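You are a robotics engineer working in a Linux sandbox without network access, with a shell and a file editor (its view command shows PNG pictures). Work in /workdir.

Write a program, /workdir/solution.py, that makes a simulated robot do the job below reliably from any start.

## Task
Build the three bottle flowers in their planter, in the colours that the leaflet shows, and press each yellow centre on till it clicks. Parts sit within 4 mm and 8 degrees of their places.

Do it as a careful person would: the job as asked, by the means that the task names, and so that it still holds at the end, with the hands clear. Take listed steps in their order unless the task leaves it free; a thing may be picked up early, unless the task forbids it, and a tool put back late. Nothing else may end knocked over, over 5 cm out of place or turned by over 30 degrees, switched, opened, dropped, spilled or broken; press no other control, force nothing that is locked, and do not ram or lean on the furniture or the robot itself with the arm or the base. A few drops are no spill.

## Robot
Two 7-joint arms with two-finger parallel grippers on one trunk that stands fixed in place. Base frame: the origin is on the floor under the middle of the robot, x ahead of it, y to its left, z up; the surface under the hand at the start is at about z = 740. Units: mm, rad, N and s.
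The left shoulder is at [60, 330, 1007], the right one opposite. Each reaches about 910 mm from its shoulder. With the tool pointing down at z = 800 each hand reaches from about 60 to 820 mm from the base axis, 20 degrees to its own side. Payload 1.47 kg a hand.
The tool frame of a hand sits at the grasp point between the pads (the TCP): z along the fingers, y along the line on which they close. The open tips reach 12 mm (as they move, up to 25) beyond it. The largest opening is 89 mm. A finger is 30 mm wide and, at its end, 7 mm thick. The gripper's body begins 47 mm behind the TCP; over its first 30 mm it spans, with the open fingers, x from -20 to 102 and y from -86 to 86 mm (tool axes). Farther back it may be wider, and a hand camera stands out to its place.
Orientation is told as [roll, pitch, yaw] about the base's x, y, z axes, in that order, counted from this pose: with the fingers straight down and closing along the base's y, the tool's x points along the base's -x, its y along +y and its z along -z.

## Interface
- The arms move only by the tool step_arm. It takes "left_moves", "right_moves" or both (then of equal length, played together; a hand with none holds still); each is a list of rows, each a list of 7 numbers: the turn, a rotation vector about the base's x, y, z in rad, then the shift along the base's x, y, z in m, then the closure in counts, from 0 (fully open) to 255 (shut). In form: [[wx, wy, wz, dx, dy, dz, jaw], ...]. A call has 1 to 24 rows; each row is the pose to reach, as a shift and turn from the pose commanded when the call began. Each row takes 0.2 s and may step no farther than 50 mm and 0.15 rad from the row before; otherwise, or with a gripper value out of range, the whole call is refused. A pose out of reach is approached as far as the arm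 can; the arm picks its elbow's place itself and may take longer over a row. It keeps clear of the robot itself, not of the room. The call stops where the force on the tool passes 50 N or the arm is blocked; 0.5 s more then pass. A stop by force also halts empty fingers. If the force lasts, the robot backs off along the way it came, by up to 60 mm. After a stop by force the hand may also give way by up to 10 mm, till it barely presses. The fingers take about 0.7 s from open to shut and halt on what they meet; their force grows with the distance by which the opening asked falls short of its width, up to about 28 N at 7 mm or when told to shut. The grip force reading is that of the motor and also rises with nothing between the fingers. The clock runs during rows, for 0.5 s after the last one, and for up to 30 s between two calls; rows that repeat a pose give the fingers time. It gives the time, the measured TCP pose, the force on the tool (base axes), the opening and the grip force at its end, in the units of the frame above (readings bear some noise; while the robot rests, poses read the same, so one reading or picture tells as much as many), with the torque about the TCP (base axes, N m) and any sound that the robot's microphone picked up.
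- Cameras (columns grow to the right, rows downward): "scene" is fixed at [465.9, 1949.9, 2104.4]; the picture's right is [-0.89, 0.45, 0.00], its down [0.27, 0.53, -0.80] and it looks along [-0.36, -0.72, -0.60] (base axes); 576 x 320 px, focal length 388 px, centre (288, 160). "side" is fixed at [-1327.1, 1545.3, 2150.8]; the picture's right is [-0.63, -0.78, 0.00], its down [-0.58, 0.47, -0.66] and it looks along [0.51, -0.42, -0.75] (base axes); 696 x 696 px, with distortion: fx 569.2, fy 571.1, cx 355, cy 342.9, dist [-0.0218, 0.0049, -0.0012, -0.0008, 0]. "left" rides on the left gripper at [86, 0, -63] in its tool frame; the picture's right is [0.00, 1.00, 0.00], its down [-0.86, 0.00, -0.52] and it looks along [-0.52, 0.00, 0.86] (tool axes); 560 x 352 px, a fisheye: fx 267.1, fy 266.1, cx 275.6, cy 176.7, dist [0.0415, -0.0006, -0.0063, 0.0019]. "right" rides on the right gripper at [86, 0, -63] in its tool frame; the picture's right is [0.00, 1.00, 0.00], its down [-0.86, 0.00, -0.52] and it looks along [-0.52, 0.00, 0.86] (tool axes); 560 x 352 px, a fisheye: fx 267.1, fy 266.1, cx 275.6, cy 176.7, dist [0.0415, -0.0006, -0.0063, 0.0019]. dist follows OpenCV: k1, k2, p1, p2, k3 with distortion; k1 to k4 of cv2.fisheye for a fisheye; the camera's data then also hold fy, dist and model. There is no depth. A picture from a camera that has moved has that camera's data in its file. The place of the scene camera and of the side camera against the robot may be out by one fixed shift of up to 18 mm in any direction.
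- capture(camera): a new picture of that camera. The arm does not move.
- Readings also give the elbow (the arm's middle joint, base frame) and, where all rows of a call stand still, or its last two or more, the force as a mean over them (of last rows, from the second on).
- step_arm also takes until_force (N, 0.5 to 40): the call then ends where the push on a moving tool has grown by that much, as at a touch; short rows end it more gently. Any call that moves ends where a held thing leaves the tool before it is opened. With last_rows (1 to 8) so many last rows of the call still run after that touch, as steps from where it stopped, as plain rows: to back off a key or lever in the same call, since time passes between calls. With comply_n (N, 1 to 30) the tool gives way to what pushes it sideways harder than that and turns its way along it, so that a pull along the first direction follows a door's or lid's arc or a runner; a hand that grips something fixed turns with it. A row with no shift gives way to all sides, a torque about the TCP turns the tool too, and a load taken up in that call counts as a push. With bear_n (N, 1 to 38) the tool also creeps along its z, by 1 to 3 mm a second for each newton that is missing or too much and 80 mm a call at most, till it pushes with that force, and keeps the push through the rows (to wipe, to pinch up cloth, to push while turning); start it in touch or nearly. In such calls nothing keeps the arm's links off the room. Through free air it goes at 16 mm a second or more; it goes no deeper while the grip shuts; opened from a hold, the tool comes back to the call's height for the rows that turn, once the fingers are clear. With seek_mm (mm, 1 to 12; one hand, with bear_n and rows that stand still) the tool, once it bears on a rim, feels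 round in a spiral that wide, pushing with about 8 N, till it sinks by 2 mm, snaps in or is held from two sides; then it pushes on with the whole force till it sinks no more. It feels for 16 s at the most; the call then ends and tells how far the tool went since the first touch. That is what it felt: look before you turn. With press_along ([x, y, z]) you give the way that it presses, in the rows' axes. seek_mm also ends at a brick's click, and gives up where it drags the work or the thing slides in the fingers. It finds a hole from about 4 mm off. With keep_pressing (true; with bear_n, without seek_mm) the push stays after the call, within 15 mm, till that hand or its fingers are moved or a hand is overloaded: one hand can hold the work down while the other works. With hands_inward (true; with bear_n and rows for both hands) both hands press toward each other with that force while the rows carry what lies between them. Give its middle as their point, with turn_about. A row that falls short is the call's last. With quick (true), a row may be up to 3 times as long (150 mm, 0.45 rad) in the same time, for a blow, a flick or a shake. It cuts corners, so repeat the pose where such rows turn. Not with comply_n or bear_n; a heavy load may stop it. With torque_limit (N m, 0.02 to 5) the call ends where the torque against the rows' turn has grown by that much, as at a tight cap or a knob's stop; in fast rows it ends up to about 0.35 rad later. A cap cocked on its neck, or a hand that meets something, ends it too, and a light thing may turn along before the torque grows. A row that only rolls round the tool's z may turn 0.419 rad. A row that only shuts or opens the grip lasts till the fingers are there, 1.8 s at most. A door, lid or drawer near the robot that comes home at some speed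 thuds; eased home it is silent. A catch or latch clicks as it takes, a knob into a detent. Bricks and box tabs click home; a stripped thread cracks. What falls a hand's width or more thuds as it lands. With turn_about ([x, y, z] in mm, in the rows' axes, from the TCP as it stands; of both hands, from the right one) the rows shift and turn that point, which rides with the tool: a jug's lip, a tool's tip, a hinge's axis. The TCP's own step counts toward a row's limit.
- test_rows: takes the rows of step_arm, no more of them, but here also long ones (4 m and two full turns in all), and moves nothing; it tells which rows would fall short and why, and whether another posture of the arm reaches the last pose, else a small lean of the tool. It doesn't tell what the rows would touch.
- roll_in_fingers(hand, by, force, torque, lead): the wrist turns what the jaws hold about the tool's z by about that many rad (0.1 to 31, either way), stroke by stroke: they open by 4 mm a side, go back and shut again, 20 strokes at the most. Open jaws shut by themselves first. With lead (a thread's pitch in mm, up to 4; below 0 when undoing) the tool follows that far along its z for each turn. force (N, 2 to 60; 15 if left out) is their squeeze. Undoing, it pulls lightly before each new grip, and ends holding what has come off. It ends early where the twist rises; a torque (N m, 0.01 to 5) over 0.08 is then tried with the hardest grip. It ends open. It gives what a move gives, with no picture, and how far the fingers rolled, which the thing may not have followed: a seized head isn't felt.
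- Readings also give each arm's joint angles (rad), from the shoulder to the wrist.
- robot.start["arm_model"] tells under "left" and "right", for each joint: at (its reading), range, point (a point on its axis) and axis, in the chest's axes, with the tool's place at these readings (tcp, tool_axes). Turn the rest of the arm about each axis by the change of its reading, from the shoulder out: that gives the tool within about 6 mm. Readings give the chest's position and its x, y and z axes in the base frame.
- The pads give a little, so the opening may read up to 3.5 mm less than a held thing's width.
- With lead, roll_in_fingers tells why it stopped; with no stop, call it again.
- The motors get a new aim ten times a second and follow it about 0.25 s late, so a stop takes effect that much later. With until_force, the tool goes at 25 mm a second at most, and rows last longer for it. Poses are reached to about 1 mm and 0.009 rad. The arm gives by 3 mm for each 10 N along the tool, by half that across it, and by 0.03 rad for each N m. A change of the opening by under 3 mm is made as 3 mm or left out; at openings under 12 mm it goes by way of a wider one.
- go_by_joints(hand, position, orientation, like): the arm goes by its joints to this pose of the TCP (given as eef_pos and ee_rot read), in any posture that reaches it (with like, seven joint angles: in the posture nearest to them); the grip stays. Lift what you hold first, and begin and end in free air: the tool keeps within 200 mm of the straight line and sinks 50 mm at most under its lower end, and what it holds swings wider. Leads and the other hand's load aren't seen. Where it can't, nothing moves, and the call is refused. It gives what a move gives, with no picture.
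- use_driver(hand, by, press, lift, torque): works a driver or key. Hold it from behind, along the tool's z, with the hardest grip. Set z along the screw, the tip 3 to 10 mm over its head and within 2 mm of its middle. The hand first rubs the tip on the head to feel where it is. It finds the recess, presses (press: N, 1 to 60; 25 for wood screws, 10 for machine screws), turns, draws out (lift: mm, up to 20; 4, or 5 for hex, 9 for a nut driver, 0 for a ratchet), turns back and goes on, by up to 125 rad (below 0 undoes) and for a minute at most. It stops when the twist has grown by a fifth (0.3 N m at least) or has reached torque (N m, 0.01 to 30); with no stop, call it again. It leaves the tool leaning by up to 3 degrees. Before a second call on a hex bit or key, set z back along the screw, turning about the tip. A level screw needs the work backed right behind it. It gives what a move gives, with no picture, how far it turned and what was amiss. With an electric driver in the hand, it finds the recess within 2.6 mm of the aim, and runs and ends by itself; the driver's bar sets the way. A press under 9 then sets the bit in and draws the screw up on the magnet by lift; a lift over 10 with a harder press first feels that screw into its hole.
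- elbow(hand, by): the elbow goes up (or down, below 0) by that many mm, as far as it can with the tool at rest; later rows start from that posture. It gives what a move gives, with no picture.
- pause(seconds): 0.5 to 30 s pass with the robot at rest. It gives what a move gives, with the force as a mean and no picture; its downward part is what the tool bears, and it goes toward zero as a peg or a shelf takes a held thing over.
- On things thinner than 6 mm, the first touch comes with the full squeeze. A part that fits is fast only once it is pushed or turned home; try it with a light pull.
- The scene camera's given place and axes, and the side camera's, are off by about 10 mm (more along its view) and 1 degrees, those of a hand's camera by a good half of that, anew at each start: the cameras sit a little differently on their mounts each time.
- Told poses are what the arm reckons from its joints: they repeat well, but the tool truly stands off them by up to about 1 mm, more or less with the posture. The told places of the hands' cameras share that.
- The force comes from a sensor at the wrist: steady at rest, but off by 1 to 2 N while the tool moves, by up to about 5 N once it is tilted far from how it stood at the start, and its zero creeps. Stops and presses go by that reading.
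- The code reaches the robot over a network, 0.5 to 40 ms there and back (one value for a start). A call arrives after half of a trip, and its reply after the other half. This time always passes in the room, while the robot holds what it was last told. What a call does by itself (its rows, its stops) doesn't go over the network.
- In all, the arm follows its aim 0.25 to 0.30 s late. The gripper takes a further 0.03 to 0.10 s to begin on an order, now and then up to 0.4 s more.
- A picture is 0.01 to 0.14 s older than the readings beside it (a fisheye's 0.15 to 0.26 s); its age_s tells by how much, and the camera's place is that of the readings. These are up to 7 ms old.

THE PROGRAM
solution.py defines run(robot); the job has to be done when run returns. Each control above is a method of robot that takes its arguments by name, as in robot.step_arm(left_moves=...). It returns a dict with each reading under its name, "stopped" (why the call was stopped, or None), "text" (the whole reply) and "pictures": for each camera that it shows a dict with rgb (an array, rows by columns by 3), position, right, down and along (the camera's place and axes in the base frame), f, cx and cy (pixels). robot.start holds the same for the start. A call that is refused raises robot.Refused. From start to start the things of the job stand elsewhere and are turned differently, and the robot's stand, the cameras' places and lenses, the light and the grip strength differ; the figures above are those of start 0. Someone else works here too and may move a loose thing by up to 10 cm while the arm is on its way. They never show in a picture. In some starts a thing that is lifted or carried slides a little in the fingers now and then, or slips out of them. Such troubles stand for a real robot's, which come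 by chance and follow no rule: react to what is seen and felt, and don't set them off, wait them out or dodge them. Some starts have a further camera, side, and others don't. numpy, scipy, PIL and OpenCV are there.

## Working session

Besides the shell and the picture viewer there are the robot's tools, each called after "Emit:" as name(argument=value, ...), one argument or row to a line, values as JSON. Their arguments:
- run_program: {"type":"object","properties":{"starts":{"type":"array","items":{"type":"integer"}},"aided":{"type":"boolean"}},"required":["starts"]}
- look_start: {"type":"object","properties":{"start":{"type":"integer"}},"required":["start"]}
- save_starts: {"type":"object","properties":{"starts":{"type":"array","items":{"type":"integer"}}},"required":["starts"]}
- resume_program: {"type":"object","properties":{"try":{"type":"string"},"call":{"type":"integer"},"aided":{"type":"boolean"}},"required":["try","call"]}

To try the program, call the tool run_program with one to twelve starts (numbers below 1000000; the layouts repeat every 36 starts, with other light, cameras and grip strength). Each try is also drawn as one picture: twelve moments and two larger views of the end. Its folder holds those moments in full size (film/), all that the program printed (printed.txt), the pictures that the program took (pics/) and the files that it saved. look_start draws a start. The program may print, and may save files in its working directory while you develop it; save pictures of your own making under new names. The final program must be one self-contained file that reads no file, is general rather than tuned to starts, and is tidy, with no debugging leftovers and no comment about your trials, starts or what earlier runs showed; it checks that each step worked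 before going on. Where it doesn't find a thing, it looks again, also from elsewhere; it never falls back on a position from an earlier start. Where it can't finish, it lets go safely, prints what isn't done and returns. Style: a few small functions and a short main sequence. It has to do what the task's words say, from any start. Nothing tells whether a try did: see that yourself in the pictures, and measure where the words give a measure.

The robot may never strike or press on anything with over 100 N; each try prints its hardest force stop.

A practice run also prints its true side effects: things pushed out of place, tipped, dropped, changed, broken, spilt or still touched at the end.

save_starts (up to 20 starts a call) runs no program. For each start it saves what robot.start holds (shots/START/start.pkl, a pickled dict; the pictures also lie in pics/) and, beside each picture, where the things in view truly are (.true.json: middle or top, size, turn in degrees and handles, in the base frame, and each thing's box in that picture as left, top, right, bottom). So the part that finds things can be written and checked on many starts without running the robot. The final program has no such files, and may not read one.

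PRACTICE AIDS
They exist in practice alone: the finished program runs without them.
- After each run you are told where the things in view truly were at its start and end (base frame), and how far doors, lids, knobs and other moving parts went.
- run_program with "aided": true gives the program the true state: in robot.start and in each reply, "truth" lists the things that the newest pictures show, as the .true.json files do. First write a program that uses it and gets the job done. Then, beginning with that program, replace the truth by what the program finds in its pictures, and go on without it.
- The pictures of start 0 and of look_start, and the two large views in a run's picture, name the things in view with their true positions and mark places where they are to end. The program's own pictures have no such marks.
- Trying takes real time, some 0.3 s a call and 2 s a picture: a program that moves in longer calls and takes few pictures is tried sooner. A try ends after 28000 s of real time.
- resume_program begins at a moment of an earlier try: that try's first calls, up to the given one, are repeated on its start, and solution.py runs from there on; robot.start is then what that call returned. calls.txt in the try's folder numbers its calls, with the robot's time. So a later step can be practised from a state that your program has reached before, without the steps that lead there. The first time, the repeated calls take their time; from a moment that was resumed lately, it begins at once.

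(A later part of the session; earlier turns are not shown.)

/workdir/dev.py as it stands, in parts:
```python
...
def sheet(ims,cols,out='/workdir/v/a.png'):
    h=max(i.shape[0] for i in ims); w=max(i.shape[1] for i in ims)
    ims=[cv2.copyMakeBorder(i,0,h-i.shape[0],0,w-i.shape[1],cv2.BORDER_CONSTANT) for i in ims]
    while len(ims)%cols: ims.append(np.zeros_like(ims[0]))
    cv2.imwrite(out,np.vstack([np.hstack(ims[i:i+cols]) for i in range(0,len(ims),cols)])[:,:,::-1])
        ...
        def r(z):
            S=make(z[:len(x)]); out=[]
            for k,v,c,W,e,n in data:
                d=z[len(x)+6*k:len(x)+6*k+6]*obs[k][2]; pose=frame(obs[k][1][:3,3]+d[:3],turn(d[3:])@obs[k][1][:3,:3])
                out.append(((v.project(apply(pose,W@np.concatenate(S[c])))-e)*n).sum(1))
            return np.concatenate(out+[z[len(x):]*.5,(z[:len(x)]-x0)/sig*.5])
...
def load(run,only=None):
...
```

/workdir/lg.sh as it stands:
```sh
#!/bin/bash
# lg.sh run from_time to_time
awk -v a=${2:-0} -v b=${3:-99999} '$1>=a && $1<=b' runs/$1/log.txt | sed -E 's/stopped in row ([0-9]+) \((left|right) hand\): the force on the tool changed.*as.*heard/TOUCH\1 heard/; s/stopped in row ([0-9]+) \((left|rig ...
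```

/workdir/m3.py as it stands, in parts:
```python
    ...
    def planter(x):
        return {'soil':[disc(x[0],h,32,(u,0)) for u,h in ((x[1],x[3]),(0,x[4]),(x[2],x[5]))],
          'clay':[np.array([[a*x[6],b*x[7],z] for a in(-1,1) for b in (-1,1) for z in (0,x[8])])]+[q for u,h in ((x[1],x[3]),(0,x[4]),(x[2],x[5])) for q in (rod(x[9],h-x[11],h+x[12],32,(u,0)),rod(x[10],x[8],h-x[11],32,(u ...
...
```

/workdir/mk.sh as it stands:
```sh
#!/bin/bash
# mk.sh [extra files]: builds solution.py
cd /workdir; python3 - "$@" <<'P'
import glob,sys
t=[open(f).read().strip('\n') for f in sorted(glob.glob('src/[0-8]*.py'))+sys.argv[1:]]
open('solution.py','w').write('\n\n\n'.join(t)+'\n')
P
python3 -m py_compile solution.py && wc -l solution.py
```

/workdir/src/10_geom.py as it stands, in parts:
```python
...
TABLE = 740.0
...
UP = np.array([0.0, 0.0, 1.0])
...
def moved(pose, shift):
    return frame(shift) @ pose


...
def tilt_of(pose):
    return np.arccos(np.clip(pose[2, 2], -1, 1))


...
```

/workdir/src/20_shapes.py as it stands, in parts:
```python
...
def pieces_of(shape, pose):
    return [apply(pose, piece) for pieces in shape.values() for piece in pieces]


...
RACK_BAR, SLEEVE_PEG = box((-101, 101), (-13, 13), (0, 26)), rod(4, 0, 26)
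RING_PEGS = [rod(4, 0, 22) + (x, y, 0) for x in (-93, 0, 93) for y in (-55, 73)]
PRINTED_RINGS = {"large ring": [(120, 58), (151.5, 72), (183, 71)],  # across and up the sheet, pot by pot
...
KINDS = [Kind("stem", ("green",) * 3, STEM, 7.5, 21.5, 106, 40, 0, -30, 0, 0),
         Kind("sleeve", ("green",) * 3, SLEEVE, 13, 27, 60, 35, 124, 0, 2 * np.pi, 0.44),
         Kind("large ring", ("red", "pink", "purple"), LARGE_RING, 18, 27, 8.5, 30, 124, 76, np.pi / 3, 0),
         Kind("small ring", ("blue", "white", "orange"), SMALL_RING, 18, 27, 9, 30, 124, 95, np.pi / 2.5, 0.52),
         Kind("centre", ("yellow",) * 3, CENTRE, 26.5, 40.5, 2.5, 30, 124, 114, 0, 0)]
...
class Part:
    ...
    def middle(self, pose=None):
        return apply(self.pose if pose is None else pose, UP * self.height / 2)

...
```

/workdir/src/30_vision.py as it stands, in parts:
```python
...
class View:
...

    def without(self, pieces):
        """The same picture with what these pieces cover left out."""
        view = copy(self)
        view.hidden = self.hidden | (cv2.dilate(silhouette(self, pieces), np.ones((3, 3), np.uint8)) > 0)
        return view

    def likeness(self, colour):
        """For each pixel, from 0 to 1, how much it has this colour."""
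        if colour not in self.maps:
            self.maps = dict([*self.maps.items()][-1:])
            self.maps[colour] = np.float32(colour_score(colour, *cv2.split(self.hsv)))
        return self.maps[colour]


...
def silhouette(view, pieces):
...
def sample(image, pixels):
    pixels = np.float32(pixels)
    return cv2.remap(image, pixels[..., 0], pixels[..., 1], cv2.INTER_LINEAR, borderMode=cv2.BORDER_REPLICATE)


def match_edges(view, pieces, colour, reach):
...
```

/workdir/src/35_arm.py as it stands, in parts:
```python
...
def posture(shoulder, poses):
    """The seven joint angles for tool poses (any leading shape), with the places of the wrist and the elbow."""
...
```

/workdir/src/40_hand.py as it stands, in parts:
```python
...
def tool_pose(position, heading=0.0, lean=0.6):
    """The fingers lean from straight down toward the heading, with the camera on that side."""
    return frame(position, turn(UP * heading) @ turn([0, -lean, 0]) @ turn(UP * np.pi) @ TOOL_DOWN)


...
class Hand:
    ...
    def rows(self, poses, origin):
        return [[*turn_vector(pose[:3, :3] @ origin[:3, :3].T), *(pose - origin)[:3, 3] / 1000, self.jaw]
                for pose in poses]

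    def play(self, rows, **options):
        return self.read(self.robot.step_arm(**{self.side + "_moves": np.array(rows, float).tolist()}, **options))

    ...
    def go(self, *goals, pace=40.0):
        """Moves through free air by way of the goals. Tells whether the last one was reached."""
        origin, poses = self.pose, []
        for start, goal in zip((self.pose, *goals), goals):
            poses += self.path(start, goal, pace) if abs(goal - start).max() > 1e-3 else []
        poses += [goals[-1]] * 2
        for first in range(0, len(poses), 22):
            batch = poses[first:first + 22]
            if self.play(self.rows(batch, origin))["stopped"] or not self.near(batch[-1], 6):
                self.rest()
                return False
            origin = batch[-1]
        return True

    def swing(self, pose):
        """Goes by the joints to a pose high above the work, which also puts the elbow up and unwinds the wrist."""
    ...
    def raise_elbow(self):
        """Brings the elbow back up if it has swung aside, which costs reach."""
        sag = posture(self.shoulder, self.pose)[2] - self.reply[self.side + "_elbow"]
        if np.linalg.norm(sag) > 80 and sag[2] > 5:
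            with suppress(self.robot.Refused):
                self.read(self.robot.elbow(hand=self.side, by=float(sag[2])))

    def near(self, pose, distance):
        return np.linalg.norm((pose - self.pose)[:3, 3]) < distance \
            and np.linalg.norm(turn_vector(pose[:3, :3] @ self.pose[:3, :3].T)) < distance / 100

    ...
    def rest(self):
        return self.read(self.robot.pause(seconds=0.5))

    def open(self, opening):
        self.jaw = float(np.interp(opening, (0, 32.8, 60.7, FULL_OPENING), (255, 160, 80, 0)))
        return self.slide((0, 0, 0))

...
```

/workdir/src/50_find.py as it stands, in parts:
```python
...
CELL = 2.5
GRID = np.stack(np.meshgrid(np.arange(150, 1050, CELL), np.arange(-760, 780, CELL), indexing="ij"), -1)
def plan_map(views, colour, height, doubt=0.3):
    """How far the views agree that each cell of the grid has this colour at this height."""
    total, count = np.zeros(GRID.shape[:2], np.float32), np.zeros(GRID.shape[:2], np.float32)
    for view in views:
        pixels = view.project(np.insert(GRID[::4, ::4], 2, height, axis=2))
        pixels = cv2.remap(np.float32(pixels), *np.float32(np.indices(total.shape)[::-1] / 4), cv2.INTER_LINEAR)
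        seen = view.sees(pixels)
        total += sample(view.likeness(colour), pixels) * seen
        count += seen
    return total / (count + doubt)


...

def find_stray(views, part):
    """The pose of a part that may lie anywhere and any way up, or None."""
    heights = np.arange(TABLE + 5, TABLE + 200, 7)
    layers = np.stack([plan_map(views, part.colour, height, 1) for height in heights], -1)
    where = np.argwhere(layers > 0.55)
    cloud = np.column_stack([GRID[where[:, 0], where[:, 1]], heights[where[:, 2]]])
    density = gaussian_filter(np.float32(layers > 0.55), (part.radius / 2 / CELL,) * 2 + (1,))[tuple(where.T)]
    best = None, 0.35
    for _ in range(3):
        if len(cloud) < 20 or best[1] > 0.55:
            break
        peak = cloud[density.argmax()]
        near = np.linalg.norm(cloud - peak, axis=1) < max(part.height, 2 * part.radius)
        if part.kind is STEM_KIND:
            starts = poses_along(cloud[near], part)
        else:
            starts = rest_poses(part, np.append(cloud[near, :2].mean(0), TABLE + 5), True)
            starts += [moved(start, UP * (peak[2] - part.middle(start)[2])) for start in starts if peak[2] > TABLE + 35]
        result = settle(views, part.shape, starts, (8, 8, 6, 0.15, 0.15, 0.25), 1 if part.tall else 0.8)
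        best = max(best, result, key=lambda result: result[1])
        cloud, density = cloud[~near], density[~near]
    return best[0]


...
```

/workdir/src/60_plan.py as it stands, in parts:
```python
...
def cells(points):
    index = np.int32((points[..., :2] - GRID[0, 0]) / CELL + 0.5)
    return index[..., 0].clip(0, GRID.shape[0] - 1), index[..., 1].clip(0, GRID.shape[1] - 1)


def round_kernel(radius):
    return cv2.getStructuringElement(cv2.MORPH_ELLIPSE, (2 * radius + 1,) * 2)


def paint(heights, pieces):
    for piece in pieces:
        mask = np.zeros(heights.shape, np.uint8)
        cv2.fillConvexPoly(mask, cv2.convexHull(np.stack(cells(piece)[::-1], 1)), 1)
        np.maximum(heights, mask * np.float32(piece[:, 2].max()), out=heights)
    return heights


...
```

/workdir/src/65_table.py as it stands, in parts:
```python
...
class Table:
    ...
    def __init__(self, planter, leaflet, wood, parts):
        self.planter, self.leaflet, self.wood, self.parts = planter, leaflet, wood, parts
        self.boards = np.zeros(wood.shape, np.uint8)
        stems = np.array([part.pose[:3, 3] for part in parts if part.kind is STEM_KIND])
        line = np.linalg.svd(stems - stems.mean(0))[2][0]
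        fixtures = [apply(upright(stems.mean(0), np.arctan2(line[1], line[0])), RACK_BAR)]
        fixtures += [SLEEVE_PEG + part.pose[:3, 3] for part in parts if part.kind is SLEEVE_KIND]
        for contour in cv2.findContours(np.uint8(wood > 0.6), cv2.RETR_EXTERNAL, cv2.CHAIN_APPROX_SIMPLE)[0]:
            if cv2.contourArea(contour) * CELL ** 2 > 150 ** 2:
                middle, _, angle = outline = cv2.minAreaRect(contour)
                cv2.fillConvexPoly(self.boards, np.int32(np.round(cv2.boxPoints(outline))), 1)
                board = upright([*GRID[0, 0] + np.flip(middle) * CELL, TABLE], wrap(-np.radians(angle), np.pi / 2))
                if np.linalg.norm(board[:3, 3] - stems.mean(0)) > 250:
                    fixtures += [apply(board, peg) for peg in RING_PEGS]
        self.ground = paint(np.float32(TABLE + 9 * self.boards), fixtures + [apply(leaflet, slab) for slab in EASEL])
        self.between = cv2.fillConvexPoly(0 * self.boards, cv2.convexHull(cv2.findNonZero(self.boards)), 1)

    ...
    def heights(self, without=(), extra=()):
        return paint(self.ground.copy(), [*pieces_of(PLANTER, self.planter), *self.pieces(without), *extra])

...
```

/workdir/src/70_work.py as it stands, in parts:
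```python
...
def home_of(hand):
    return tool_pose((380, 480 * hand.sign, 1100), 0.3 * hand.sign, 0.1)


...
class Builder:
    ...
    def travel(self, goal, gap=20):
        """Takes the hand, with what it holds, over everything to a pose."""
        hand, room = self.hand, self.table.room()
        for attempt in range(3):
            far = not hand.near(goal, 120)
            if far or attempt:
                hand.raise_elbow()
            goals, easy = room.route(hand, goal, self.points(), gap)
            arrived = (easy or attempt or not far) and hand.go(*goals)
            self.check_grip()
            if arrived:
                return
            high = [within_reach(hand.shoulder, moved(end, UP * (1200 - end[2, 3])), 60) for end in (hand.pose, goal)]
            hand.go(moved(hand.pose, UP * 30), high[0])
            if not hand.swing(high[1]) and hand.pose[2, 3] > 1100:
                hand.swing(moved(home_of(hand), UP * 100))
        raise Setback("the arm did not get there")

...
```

View /workdir/v/a.png

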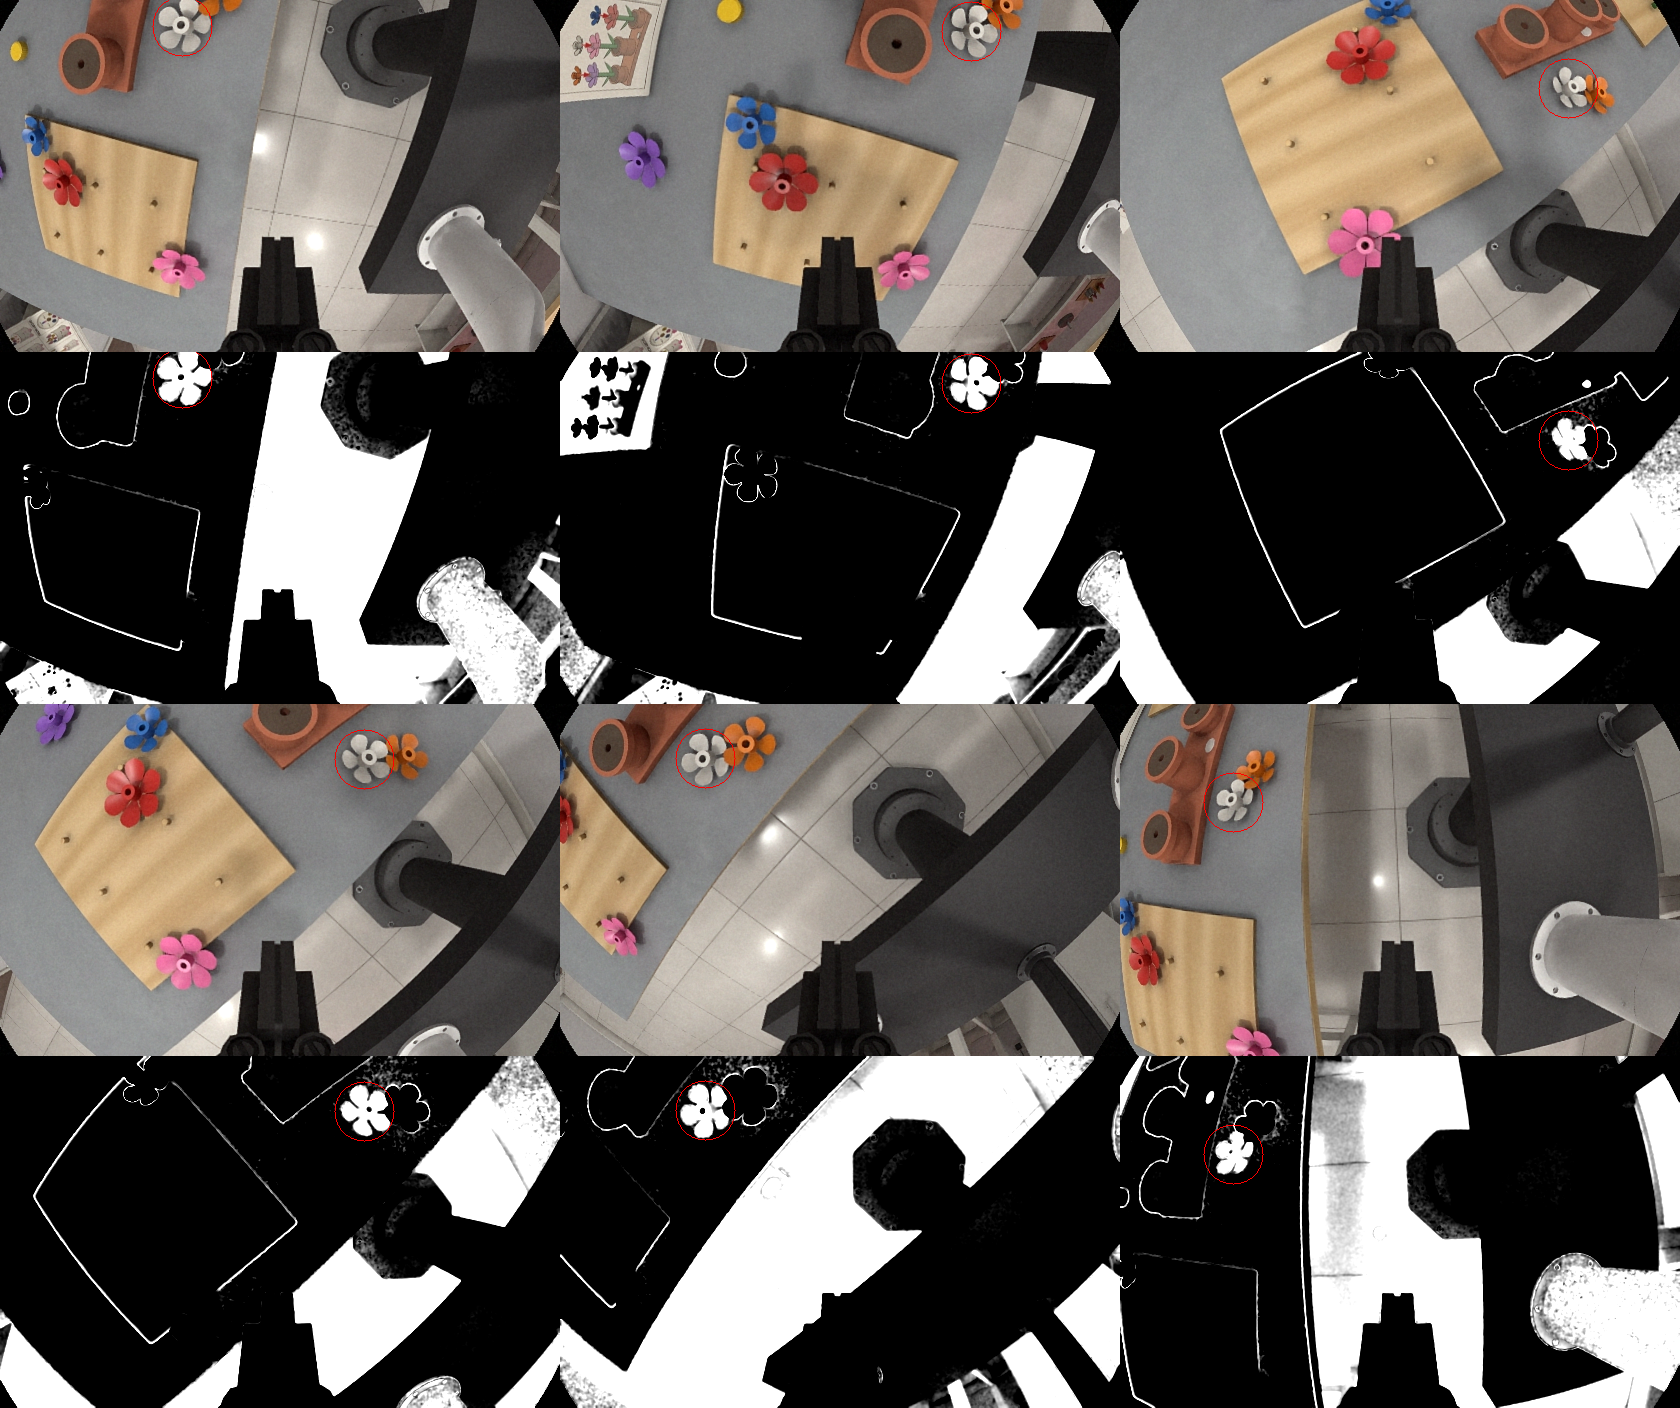

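```bash
cd /workdir; python3 - <<'P'
import re
def sub(f,a,b):
    s=open(f).read(); assert s.count(a)==1,(f,a,s.count(a)); open(f,'w').write(s.replace(a,b))
sub('src/50_find.py','''    layers = np.stack([plan_map(views, part.colour, height, 1) for height in heights], -1)
    where = np.argwhere(layers > 0.55)
    cloud = np.column_stack([GRID[where[:, 0], where[:, 1]], heights[where[:, 2]]])
    density = gaussian_filter(np.float32(layers > 0.55), (part.radius / 2 / CELL,) * 2 + (1,))[tuple(where.T)]
    best = None, 0.35
    for _ in range(3):''','''    layers = np.stack([narrow(plan_map(views, part.colour, height, 1) > 0.55, part.radius + 5) for height in heights], -1)
    where = np.argwhere(layers)
    cloud = np.column_stack([GRID[where[:, 0], where[:, 1]], heights[where[:, 2]]])
    inner, outer = (gaussian_filter(layers, (part.radius * k / CELL,) * 2 + (1,))[tuple(where.T)] for k in (0.5, 1.2))
    density, best = inner - outer, (None, 0.35)
    for _ in range(4):''')
sub('src/50_find.py','''def find_stray(''','''def narrow(mask, radius):
    """The patches of a map that are too narrow to hold a disc of this radius."""
    wide = cv2.erode(np.uint8(mask), round_kernel(int(radius / CELL)))
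    return np.float32(mask & (cv2.dilate(wide, round_kernel(int(radius / CELL) + 6)) == 0))


def find_stray(''')
s=open('src/60_plan.py').read(); k='''def round_kernel(radius):
    return cv2.getStructuringElement(cv2.MORPH_ELLIPSE, (2 * radius + 1,) * 2)


'''
sub('src/60_plan.py',k,''); sub('src/50_find.py','def narrow(',k+'def narrow(')
sub('src/40_hand.py','''        poses += [goals[-1]] * 2
        for first in range(0, len(poses), 22):
            batch = poses[first:first + 22]
            if self.play(self.rows(batch, origin))["stopped"] or not self.near(batch[-1], 6):
                self.rest()
                return False
            origin = batch[-1]
        return True
''','''        while poses:
            if len(poses) > 3 and self.raise_elbow():
                origin = self.pose
            count = self.safe_rows()
            batch, poses = poses[:count] + [goals[-1]] * 2 * (len(poses) <= count), poses[count:]
            if self.play(self.rows(batch, origin))["stopped"] or not self.near(batch[-1], 6):
                self.rest()
                return False
            origin = batch[-1]
        return True

    def safe_rows(self):
        """How many rows may be played at once: the elbow strays by up to 30 mm in each, and must not get far out."""
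        return int(np.clip((560 - self.sign * self.reply[self.side + "_elbow"][1]) / 30, 2, 8))
''')
sub('src/40_hand.py','''        """Brings the elbow back up if it has swung aside, which costs reach."""
        sag = posture(self.shoulder, self.pose)[2] - self.reply[self.side + "_elbow"]
        if np.linalg.norm(sag) > 80 and sag[2] > 5:
            with suppress(self.robot.Refused):
                self.read(self.robot.elbow(hand=self.side, by=float(sag[2])))
''','''        """Brings the elbow back up if it has swung aside, and tells whether it had."""
        sag = posture(self.shoulder, self.pose)[2] - self.reply[self.side + "_elbow"]
        if np.linalg.norm(sag) < 60:
            return False
        with suppress(self.robot.Refused):
            self.read(self.robot.elbow(hand=self.side, by=float(sag[2] + 70)))
        return True
''')
sub('src/70_work.py','''            if far or attempt:
                hand.raise_elbow()
''','')
P
python3 - <<'P'
from dev import *
import time
V=load('015_start101'); p=Part(KINDS[3],'white')
for k in (51,54,57,60):
    t=time.time(); r=find_stray(V[k:k+3],p); print(None if r is None else (p.middle(r),tilt_of(r)),time.time()-t)
P
cat > exp/e9.py <<'E'
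def run(robot):
    h = Hand(robot, "right"); l = Hand(robot, "left")
    for a in (h, l): a.go(moved(a.pose, UP * (1100 - a.pose[2, 3]))); a.swing(home_of(a))
    out = []; _read = Hand.read; _re = Hand.raise_elbow
    def read(h, r):
        _read(h, r); e = np.array(r[h.side + '_elbow']); out.append('%d/%d' % (np.linalg.norm(e - posture(h.shoulder, h.pose)[2]), e[1])); return r
    def re(h):
        p = h.pose; r = _re(h)
        if r: out[-1] = 'E' + out[-1] + '(%.1f)' % np.linalg.norm((h.pose - p)[:3, 3])
        return r
    Hand.read, Hand.raise_elbow = read, re
    R = np.radians
    goals = [((356, -470, 1050), -36, 6), ((314, -447, 1050), 56, 48), ((443, -97, 1050), 65, 6), ((429, -300, 1050), 80, 34), ((404, -282, 1100), -23, 34), ((600, 0, 1050), 60, 40), ((380, -480, 1100), -17, 6)]
    for a in (h, l):
      for p, hd, le in goals:
        out.clear(); t = a.reply['time_s']; g = tool_pose(np.multiply(p, (1, -a.sign, 1)), -a.sign * R(hd), R(le)); ok = a.go(g); print(p, ok, '%.1fs err %.1f' % (a.reply['time_s'] - t, np.linalg.norm((g - a.pose)[:3, 3])), *out)
E
./mk.sh exp/e9.py
```

```text
None 63.932178020477295
(array([483.21, 119.79, 749.89]), np.float64(0.001489564779225624)) 48.48291635513306
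None 80.88912105560303
None 72.61263108253479
1604 solution.py
```

Emit:
run_program(
  starts=[30],
)

```text
start 30: the program ran to its end; ended at 76 s after 40 calls; force stops 0; side effects: none; picture: runs/017_start30/film.png
truly, at the start (base frame, mm): plaster planter middle [478.0, 124.0, 780.0], turned -93.0 degrees; flower stem middle [376.0, -276.0, 826.0], turned -97.0 degrees; leaf sleeve middle [379.0, -194.0, 787.0], turned -97.0 degrees; large petal ring middle [613.0, 562.0, 755.0], turned 109.0 degrees; small petal ring middle [377.0, 65.0, 749.0], turned 171.0 degrees; flower stem middle [460.0, -286.0, 826.0], turned -97.0 degrees; leaf sleeve middle [470.0, -205.0, 787.0], turned -97.0 degrees; large petal ring middle [591.0, 402.0, 759.0], turned -36.0 degrees; small petal ring middle [333.0, 569.0, 749.0], turned -179.0 degrees; flower stem middle [544.0, -297.0, 826.0], turned -97.0 degrees; leaf sleeve middle [561.0, -216.0, 787.0], turned -97.0 degrees; large petal ring middle [474.0, 489.0, 758.0], turned -86.0 degrees; small petal ring middle [315.0, 265.0, 749.0], turned -143.0 degrees; flower centre middle [722.0, -213.0, 747.0], turned 11.0 degrees; flower centre middle [436.0, -433.0, 747.0], turned 121.0 degrees; flower centre middle [586.0, 206.0, 747.0], turned -44.0 degrees
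truly, at the end (base frame, mm): plaster planter middle [478.0, 124.0, 780.0], turned -93.0 degrees; flower stem middle [376.0, -276.0, 826.0], turned -97.0 degrees; leaf sleeve middle [379.0, -194.0, 787.0], turned -97.0 degrees; large petal ring middle [613.0, 562.0, 755.0], turned 109.0 degrees; small petal ring middle [377.0, 65.0, 749.0], turned 171.0 degrees; flower stem middle [460.0, -286.0, 826.0], turned -97.0 degrees; leaf sleeve middle [470.0, -205.0, 787.0], turned -97.0 degrees; large petal ring middle [591.0, 402.0, 759.0], turned -36.0 degrees; small petal ring middle [333.0, 569.0, 749.0], turned -179.0 degrees; flower stem middle [544.0, -297.0, 826.0], turned -97.0 degrees; leaf sleeve middle [561.0, -216.0, 787.0], turned -97.0 degrees; large petal ring middle [474.0, 489.0, 758.0], turned -86.0 degrees; small petal ring middle [315.0, 265.0, 749.0], turned -143.0 degrees; flower centre middle [722.0, -213.0, 747.0], turned 11.0 degrees; flower centre middle [436.0, -433.0, 747.0], turned 121.0 degrees; flower centre middle [586.0, 206.0, 747.0], turned -44.0 degrees
(356, -470, 1050) True 7.2s err 0.8 12/-267
(314, -447, 1050) True 5.7s err 1.7 121/-300 E54/-241(0.5) 185/-345
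(443, -97, 1050) True 5.1s err 0.5 E53/-260(1.2) 140/-218 113/-226
(429, -300, 1050) True 3.7s err 0.6 E52/-282(0.2) 5/-307
(404, -282, 1100) True 5.6s err 0.2 121/-209 E74/-254(0.5) 254/-153
(600, 0, 1050) True 5.7s err 0.3 E66/-332(0.5) 1/-355 9/-278
(380, -480, 1100) True 5.2s err 0.7 37/-377 72/-359 75/-359
(356, -470, 1050) True 34.5s err 0.4 11/268
(314, -447, 1050) True 5.8s err 0.5 123/300 E43/231(0.3) 168/332
(443, -97, 1050) True 5.1s err 0.4 E47/256(0.5) 145/214 117/222
(429, -300, 1050) True 3.6s err 0.2 E59/276(0.6) 11/302
(404, -282, 1100) True 5.7s err 0.7 127/203 E75/252(0.6) 261/146
(600, 0, 1050) True 5.7s err 0.2 E59/339(0.3) 4/358 10/278
(380, -480, 1100) True 5.1s err 0.4 40/381 73/370 83/367
```

```bash
cd /workdir; python3 - <<'P'
from dev import *
import time
V=load('015_start101'); part=Part(KINDS[3],'white'); ims=[]
for k in (51,54,57,60):
    views=V[k:k+3]; t=time.time()
    heights = np.arange(TABLE + 5, TABLE + 200, 7)
    raw=np.stack([plan_map(views, part.colour, height, 1) for height in heights],-1)
    layers = np.stack([narrow(raw[...,i] > 0.55, part.radius + 5) for i in range(len(heights))], -1)
    inner, outer = (gaussian_filter(layers, (part.radius * k / CELL,) * 2 + (1,)) for k in (0.5, 1.2))
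    d=(inner-outer)*layers; print(time.time()-t, d.max(), d[cells(np.array([484,121.]))].round(2))
    im=np.dstack([raw[...,1],layers[...,1],d.max(2)*2]); ims.append(np.uint8(np.clip(im,0,1)*255)[::-1,::-1])
sheet(ims,2)
P
```

```text
4.392122745513916 0.51605797 [ 0.46  0.    0.    0.37  0.29  0.2   0.    0.    0.    0.   -0.   -0.   -0.   -0.   -0.   -0.   -0.    0.    0.    0.    0.    0.    0.    0.    0.   -0.
 -0.   -0.  ]
4.614997386932373 0.50494885 [ 0.45  0.    0.    0.36  0.28  0.2   0.    0.05  0.    0.   -0.   -0.   -0.   -0.   -0.   -0.   -0.   -0.   -0.   -0.   -0.   -0.   -0.   -0.   -0.   -0.
 -0.   -0.  ]
3.9157819747924805 0.49633238 [ 0.    0.35  0.    0.    0.25  0.    0.    0.    0.   -0.   -0.   -0.   -0.   -0.   -0.   -0.   -0.   -0.   -0.    0.09  0.19  0.28  0.32  0.33  0.27  0.
  0.   -0.  ]
3.8243415355682373 0.5139111 [-0. -0. -0. -0. -0. -0. -0. -0. -0. -0. -0. -0. -0. -0.  0.  0.  0.  0.  0.  0.  0.  0.  0.  0.  0.  0.  0.  0.]
```

View /workdir/v/a.png

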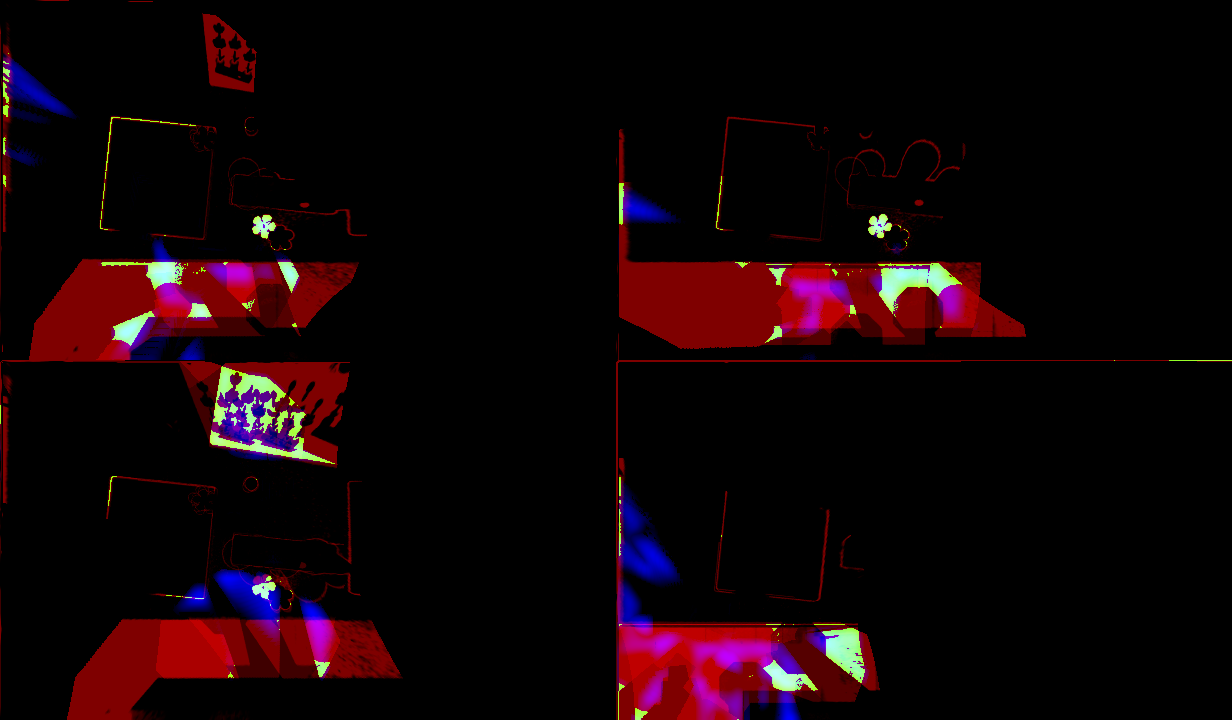

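```bash
cd /workdir; cat > ed.py <<'P'
def sub(f,a,b):
    f='src/'+f+'.py' if '/' not in f else f
    s=open(f).read(); assert s.count(a)==1,(f,a,s.count(a)); open(f,'w').write(s.replace(a,b))
P
python3 - <<'P'
from ed import sub
s=open('src/50_find.py').read(); a=s.index('def round_kernel'); b=s.index('def find_stray')
sub('50_find',s[a:b],'''def without_backdrop(view, part):
    """The same picture without those patches of a part's colour that are too large for it, or run out of the picture."""
    mask = cv2.morphologyEx(np.uint8(view.likeness(part.colour) > 0.5), cv2.MORPH_OPEN, np.ones((5, 5), np.uint8))
    _, labels, stats, _ = cv2.connectedComponentsWithStats(mask)
    size = np.hypot(2 * part.radius, part.height) * view.focal[0] / (view.pose[2, 3] - TABLE)
    return view.hiding(mask * (stats[labels, cv2.CC_STAT_AREA] > 1.5 * size ** 2))


''')
sub('50_find',', or run out of the picture','')
sub('50_find','''    layers = np.stack([narrow(plan_map(views, part.colour, height, 1) > 0.55, part.radius + 5) for height in heights], -1)
''','''    views = [without_backdrop(view, part) for view in views]
    layers = np.stack([np.float32(plan_map(views, part.colour, height, 1) > 0.55) for height in heights], -1)
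''')
sub('30_vision','''    def without(self, pieces):
        """The same picture with what these pieces cover left out."""
        view = copy(self)
        view.hidden = self.hidden | (cv2.dilate(silhouette(self, pieces), np.ones((3, 3), np.uint8)) > 0)
        return view
''','''    def hiding(self, mask):
        """The same picture with these pixels left out."""
        view = copy(self)
        view.hidden = self.hidden | (cv2.dilate(mask, np.ones((3, 3), np.uint8)) > 0)
        return view

    def without(self, pieces):
        return self.hiding(silhouette(self, pieces))
''')
sub('60_plan','def paint(','''def round_kernel(radius):
    return cv2.getStructuringElement(cv2.MORPH_ELLIPSE, (2 * radius + 1,) * 2)


def paint(''')
sub('50_find','''cv2.INTER_LINEAR)
        seen''','''cv2.INTER_LINEAR,
                           borderMode=cv2.BORDER_REPLICATE)
        seen''')
P
python3 - <<'P'
from dev import *
import time
V=load('015_start101'); part=Part(KINDS[3],'white'); ims=[]
for k in (51,54,57,60):
    views=[without_backdrop(v,part) for v in V[k:k+3]]; t=time.time()
    heights = np.arange(TABLE + 5, TABLE + 200, 7)
    raw=np.stack([plan_map(views, part.colour, height, 1) for height in heights],-1)
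    layers = np.float32(raw>.55)
    inner, outer = (gaussian_filter(layers, (part.radius * k / CELL,) * 2 + (1,)) for k in (0.5, 1.2))
    d=(inner-outer)*layers; print(time.time()-t, d.max(), d[cells(np.array([484,121.]))].round(2)[:4])
    im=np.dstack([raw[...,1],layers[...,1],d.max(2)*2]); ims.append(np.uint8(np.clip(im,0,1)*255)[::-1,::-1])
    t=time.time(); r=find_stray(V[k:k+3],part); print(None if r is None else (part.middle(r),tilt_of(r)),time.time()-t)
sheet(ims,2)
P
```

```text
4.346158742904663 0.46379268 [0.46 0.   0.   0.37]
(array([483.45, 119.75, 749.75]), np.float64(0.0011369920784800632)) 4.138695478439331
3.6037237644195557 0.45498046 [0.45 0.   0.   0.36]
(array([483.21, 119.79, 749.89]), np.float64(0.001489564779225624)) 3.48030686378479
2.815904140472412 0.49735084 [0.   0.35 0.   0.  ]
(array([483.38, 119.97, 749.68]), np.float64(0.009340004168765834)) 18.7870876789093
3.5104663372039795 0.04807034 [0. 0. 0. 0.]
(array([705.65, 729.1 , 803.59]), np.float64(2.107265392036297)) 9.192848443984985
```

View /workdir/v/a.png

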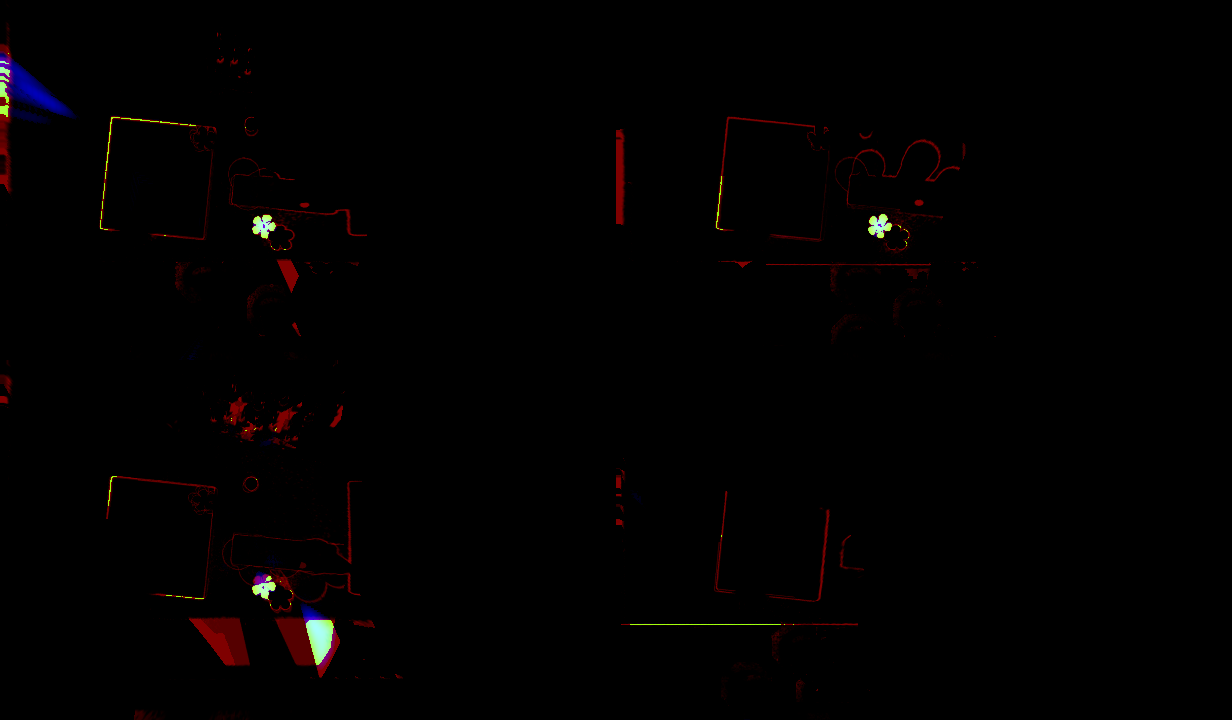

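```bash
cd /workdir; python3 - <<'P'
from ed import sub
sub('50_find','''        best = max(best, result, key=lambda result: result[1])
''','''        if result[1] > best[1] and filled(views, part, result[0]) > 0.3:
            best = result
''')
sub('50_find','''def find_stray(''','''def filled(views, part, pose):
    """How much of a part's silhouettes shows its colour."""
    masks = [silhouette(view, pieces_of(part.shape, pose)) > 0 for view in views]
    shown = sum(view.likeness(part.colour)[mask & ~view.hidden].sum() for view, mask in zip(views, masks))
    return shown / (np.sum(masks) + 1)


def find_stray(''')
sub('40_hand','''            if len(poses) > 3 and self.raise_elbow():
                origin = self.pose
''','')
sub('40_hand','''            origin = batch[-1]
        return True

    def safe''','''            origin = self.pose if far and self.raise_elbow() else batch[-1]
        return True

    def safe''')
sub('40_hand','''        while poses:
''','''        far = len(poses) > 3
        while poses:
''')
sub('40_hand','/ 30, 2, 8))','/ 30, 2, 7))')
sub('40_hand','norm(sag) < 60','norm(sag) < 80')
sub('65_table','''        self.between =''','''        wall = max(planter[1, 3] - PLANTER_TO_WALL, stems[:, 1].mean() - RACK_TO_WALL, GRID[0, 0, 1])
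        self.ground[GRID[..., 1] <= wall] = np.float32(2000)
        self.between =''')
sub('20_shapes','''RING_PEGS =''','''PLANTER_TO_WALL, RACK_TO_WALL = 735, 340  # the table's right end stands against a wall, at least so far off
RING_PEGS =''')
P
./lg.sh 015_start103 98 345 | grep -v "^ *[0-9]* [lr] .*F \[-\?0\.[0-9]* -\?0\.[0-9]* -\?0\.[0-9]*\] w [0-9.]* $" | head -120
```

```text
 100 DROP green stem [408.9 -178.8 918.9] ax[0 -0.8] yaw -3
 102 r [408.7 -180.7 1051.9] h-51 l17 F [-0.8 0 -0.8] w 60.1 heard: thud
 103 r [408.7 -180.7 1051.9] h-51 l17 F [-0.8 0 -0.6] w 0.0 
 103 search green stem
 103 look_for green stem
 106 pic 17
 111 r [309.4 -56. 944.7] h0 l34 F [-0.8 -0.1 -1.] w 0.0 
 111 pic 18
 115 pic 19
 115 settle ['green', 'yellow'] [414.8 -187.6 779.1] ax[-0.7 -0.7 -0.2] yaw -137 d [81.9 81.5 36.] share 0.83
 115 look_for green stem
 122 pic 20
 126 r [297.5 -153.8 848.2] h-52 l49 F [-1.4 -0.2 -1.6] w 0.0 
 126 pic 21
 130 r [296.5 -153.5 1200.2] h-52 l49 F [-1.2 -0.2 -1.5] w 0.0 
 135 r [380.9 -359.5 1200.3] h63 l49 F [1.2 0.6 -0.3] w 0.0 
 139 r [380.3 -359. 834.9] h63 l49 F [1.5 0.3 0.] w 0.0 
 139 pic 22
 139 settle ['green', 'yellow'] [414.7 -187.3 778.7] ax[-0.7 -0.7 -0.2] yaw -136 d [82.5 79.8 29.4] share 0.83
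 151 fetch green stem 1
 153 look_for green stem
 160 pic 23
 166 pic 24
 171 pic 25
 171 settle ['green', 'yellow'] [414.5 -188.3 781.5] ax[-0.7 -0.7 -0.2] yaw -133 d [83.2 79.1 24.7] share 0.80
 171 grip green stem
 183 l [335.7 -260.4 777.8] h42 l9 F [0. -0.2 0.3] w 21.6 TOUCH
 188 pic 26
 188 settle ['green', 'yellow'] [104.8 0.2 7.6] ax[-1. -0. 0.1] yaw 6 d [-1.2 0.5 -5.2] share 0.83
 188 fit ['green', 'yellow'] [106.1 -0.2 12.8] ax[-1. -0. 0.1] yaw 6 d [0. 0. 0.] share 0.41
 188 put_on 1
 188 bring 1
 193 pic 27
 196 pic 28
 202 pic 29
 202 fit ['soil', 'clay'] [458.9 91.7 742.5] ax[0. 0.] yaw -76 d [-0.5 -0.6 0.7] share 0.89
 202 fit ['soil', 'dark'] [458.9 91.7 822.4] ax[0. 0.] yaw -76 d [-0. -0. -0.1] share 0.86
 202 thread
 209 pic 30
 209 settle ['green', 'yellow'] [104.5 0.2 7.8] ax[-1. -0. 0.1] yaw 5 d [-0.3 -0. 0.2] share 0.95
 209 fit ['green', 'yellow'] [104.8 0.2 7.6] ax[-1. -0. 0.1] yaw 6 d [0. 0. 0.] share 0.94
 213 l [473.3 106. 925.7] h45 l97 F [0.3 -0.6 0.3] w 7.9 TOUCH
 217 l [472. 105.2 925.5] h46 l97 F [0.2 -0.4 0.5] w 7.9 TOUCH
 220 l [474.1 106.9 928.6] h45 l97 F [0.2 -0.8 -1.] w 7.9 
 222 l [474. 107. 925.6] h45 l97 F [0.5 -0.7 0.1] w 7.9 TOUCH
 226 l [473.9 103.9 925.7] h45 l97 F [0. -1. 0.5] w 7.9 TOUCH
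 230 l [471.6 106.4 925.8] h45 l97 F [0.4 -0.6 0.2] w 7.9 TOUCH
 235 l [474.7 105.3 925.5] h45 l97 F [0.5 -0.5 0.4] w 7.9 TOUCH
 239 l [472.7 107.3 925.7] h45 l97 F [0.3 -1. 0.2] w 7.9 TOUCH
 244 l [472.1 102.9 925.8] h45 l97 F [0.4 -0.5 0.2] w 7.9 TOUCH
 248 l [470.7 105.9 925.7] h45 l97 F [0.2 -0.5 -0.3] w 7.9 TOUCH
 250 pic 31
 250 settle ['green', 'yellow'] [104.5 0.3 6.7] ax[-1. -0. 0.1] yaw 6 d [-0.4 0.1 -0.9] share 0.94
 250 fit ['green', 'yellow'] [104.8 0.2 7.6] ax[-1. -0. 0.1] yaw 6 d [0. 0. 0.] share 0.92
 253 l [475.9 105.6 925.7] h45 l97 F [0.2 -0.4 0.1] w 7.9 TOUCH
 257 l [474. 108.7 925.1] h45 l98 F [0.2 -0.9 0.9] w 7.9 TOUCH
 259 l [473.8 108.8 929.4] h45 l98 F [0.3 -1. -0.1] w 7.9 
 262 l [470.5 103.3 925.6] h45 l97 F [0.5 -0.4 0.4] w 7.9 TOUCH
 266 l [475.4 107.9 925.4] h45 l97 F [0.4 -0.3 0.3] w 7.9 TOUCH
 271 l [474.1 103.5 925.4] h45 l97 F [0.3 -0.3 0.1] w 7.9 TOUCH
 275 l [471.3 107.5 925.4] h45 l98 F [0.2 -0.6 0.] w 7.9 TOUCH
 280 l [473.5 102.9 925.4] h46 l97 F [0.1 -0.6 0.4] w 7.9 TOUCH
 284 l [469.4 106.6 925.5] h45 l97 F [0.2 -0.6 0.3] w 7.9 TOUCH
 288 l [476.5 104.9 925.4] h45 l98 F [0. -0.8 0.3] w 7.9 TOUCH
 290 pic 32
 290 settle ['green', 'yellow'] [104.4 0.2 6.3] ax[-1. -0. 0.1] yaw 5 d [-0. -0.1 -0.4] share 0.95
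 290 fit ['green', 'yellow'] [104.5 0.3 6.7] ax[-1. -0. 0.1] yaw 6 d [0. 0. 0.] share 0.93
 293 l [472. 108.6 925.4] h45 l98 F [0.1 -0.5 0.2] w 7.9 TOUCH
 298 l [472.3 102.2 925.6] h46 l97 F [0.6 -0.6 0.] w 7.9 TOUCH
 302 l [469.2 104.4 925.4] h46 l98 F [0.4 -0.9 0.] w 7.9 TOUCH
 307 l [477.1 108.4 924.5] h45 l98 F [0.1 -0.4 -0.8] w 7.9 TOUCH
 311 l [475.7 110.3 923.9] h45 l98 F [1. -0.7 -0.2] w 7.9 TOUCH
 316 l [470. 102.2 925.5] h45 l98 F [0.2 -0.6 -0.1] w 7.9 TOUCH
 323 lower
 327 l [474.1 105.9 895.6] h46 l97 F [0.7 0.2 0.3] w 7.9 TOUCH
 327 let_go
 330 sits green stem
 330 pic 33
 330 settle ['green', 'yellow'] [461.5 93.9 788.4] ax[-0.3 -0.1] yaw -133 d [2.7 2.2 -4.] share 0.89
 330 fetch green sleeve 1
 337 inspect green sleeve
 343 l [490.6 -88.9 1199.2] h-24 l25 F [0. -0.1 -1.] w 26.6 
```

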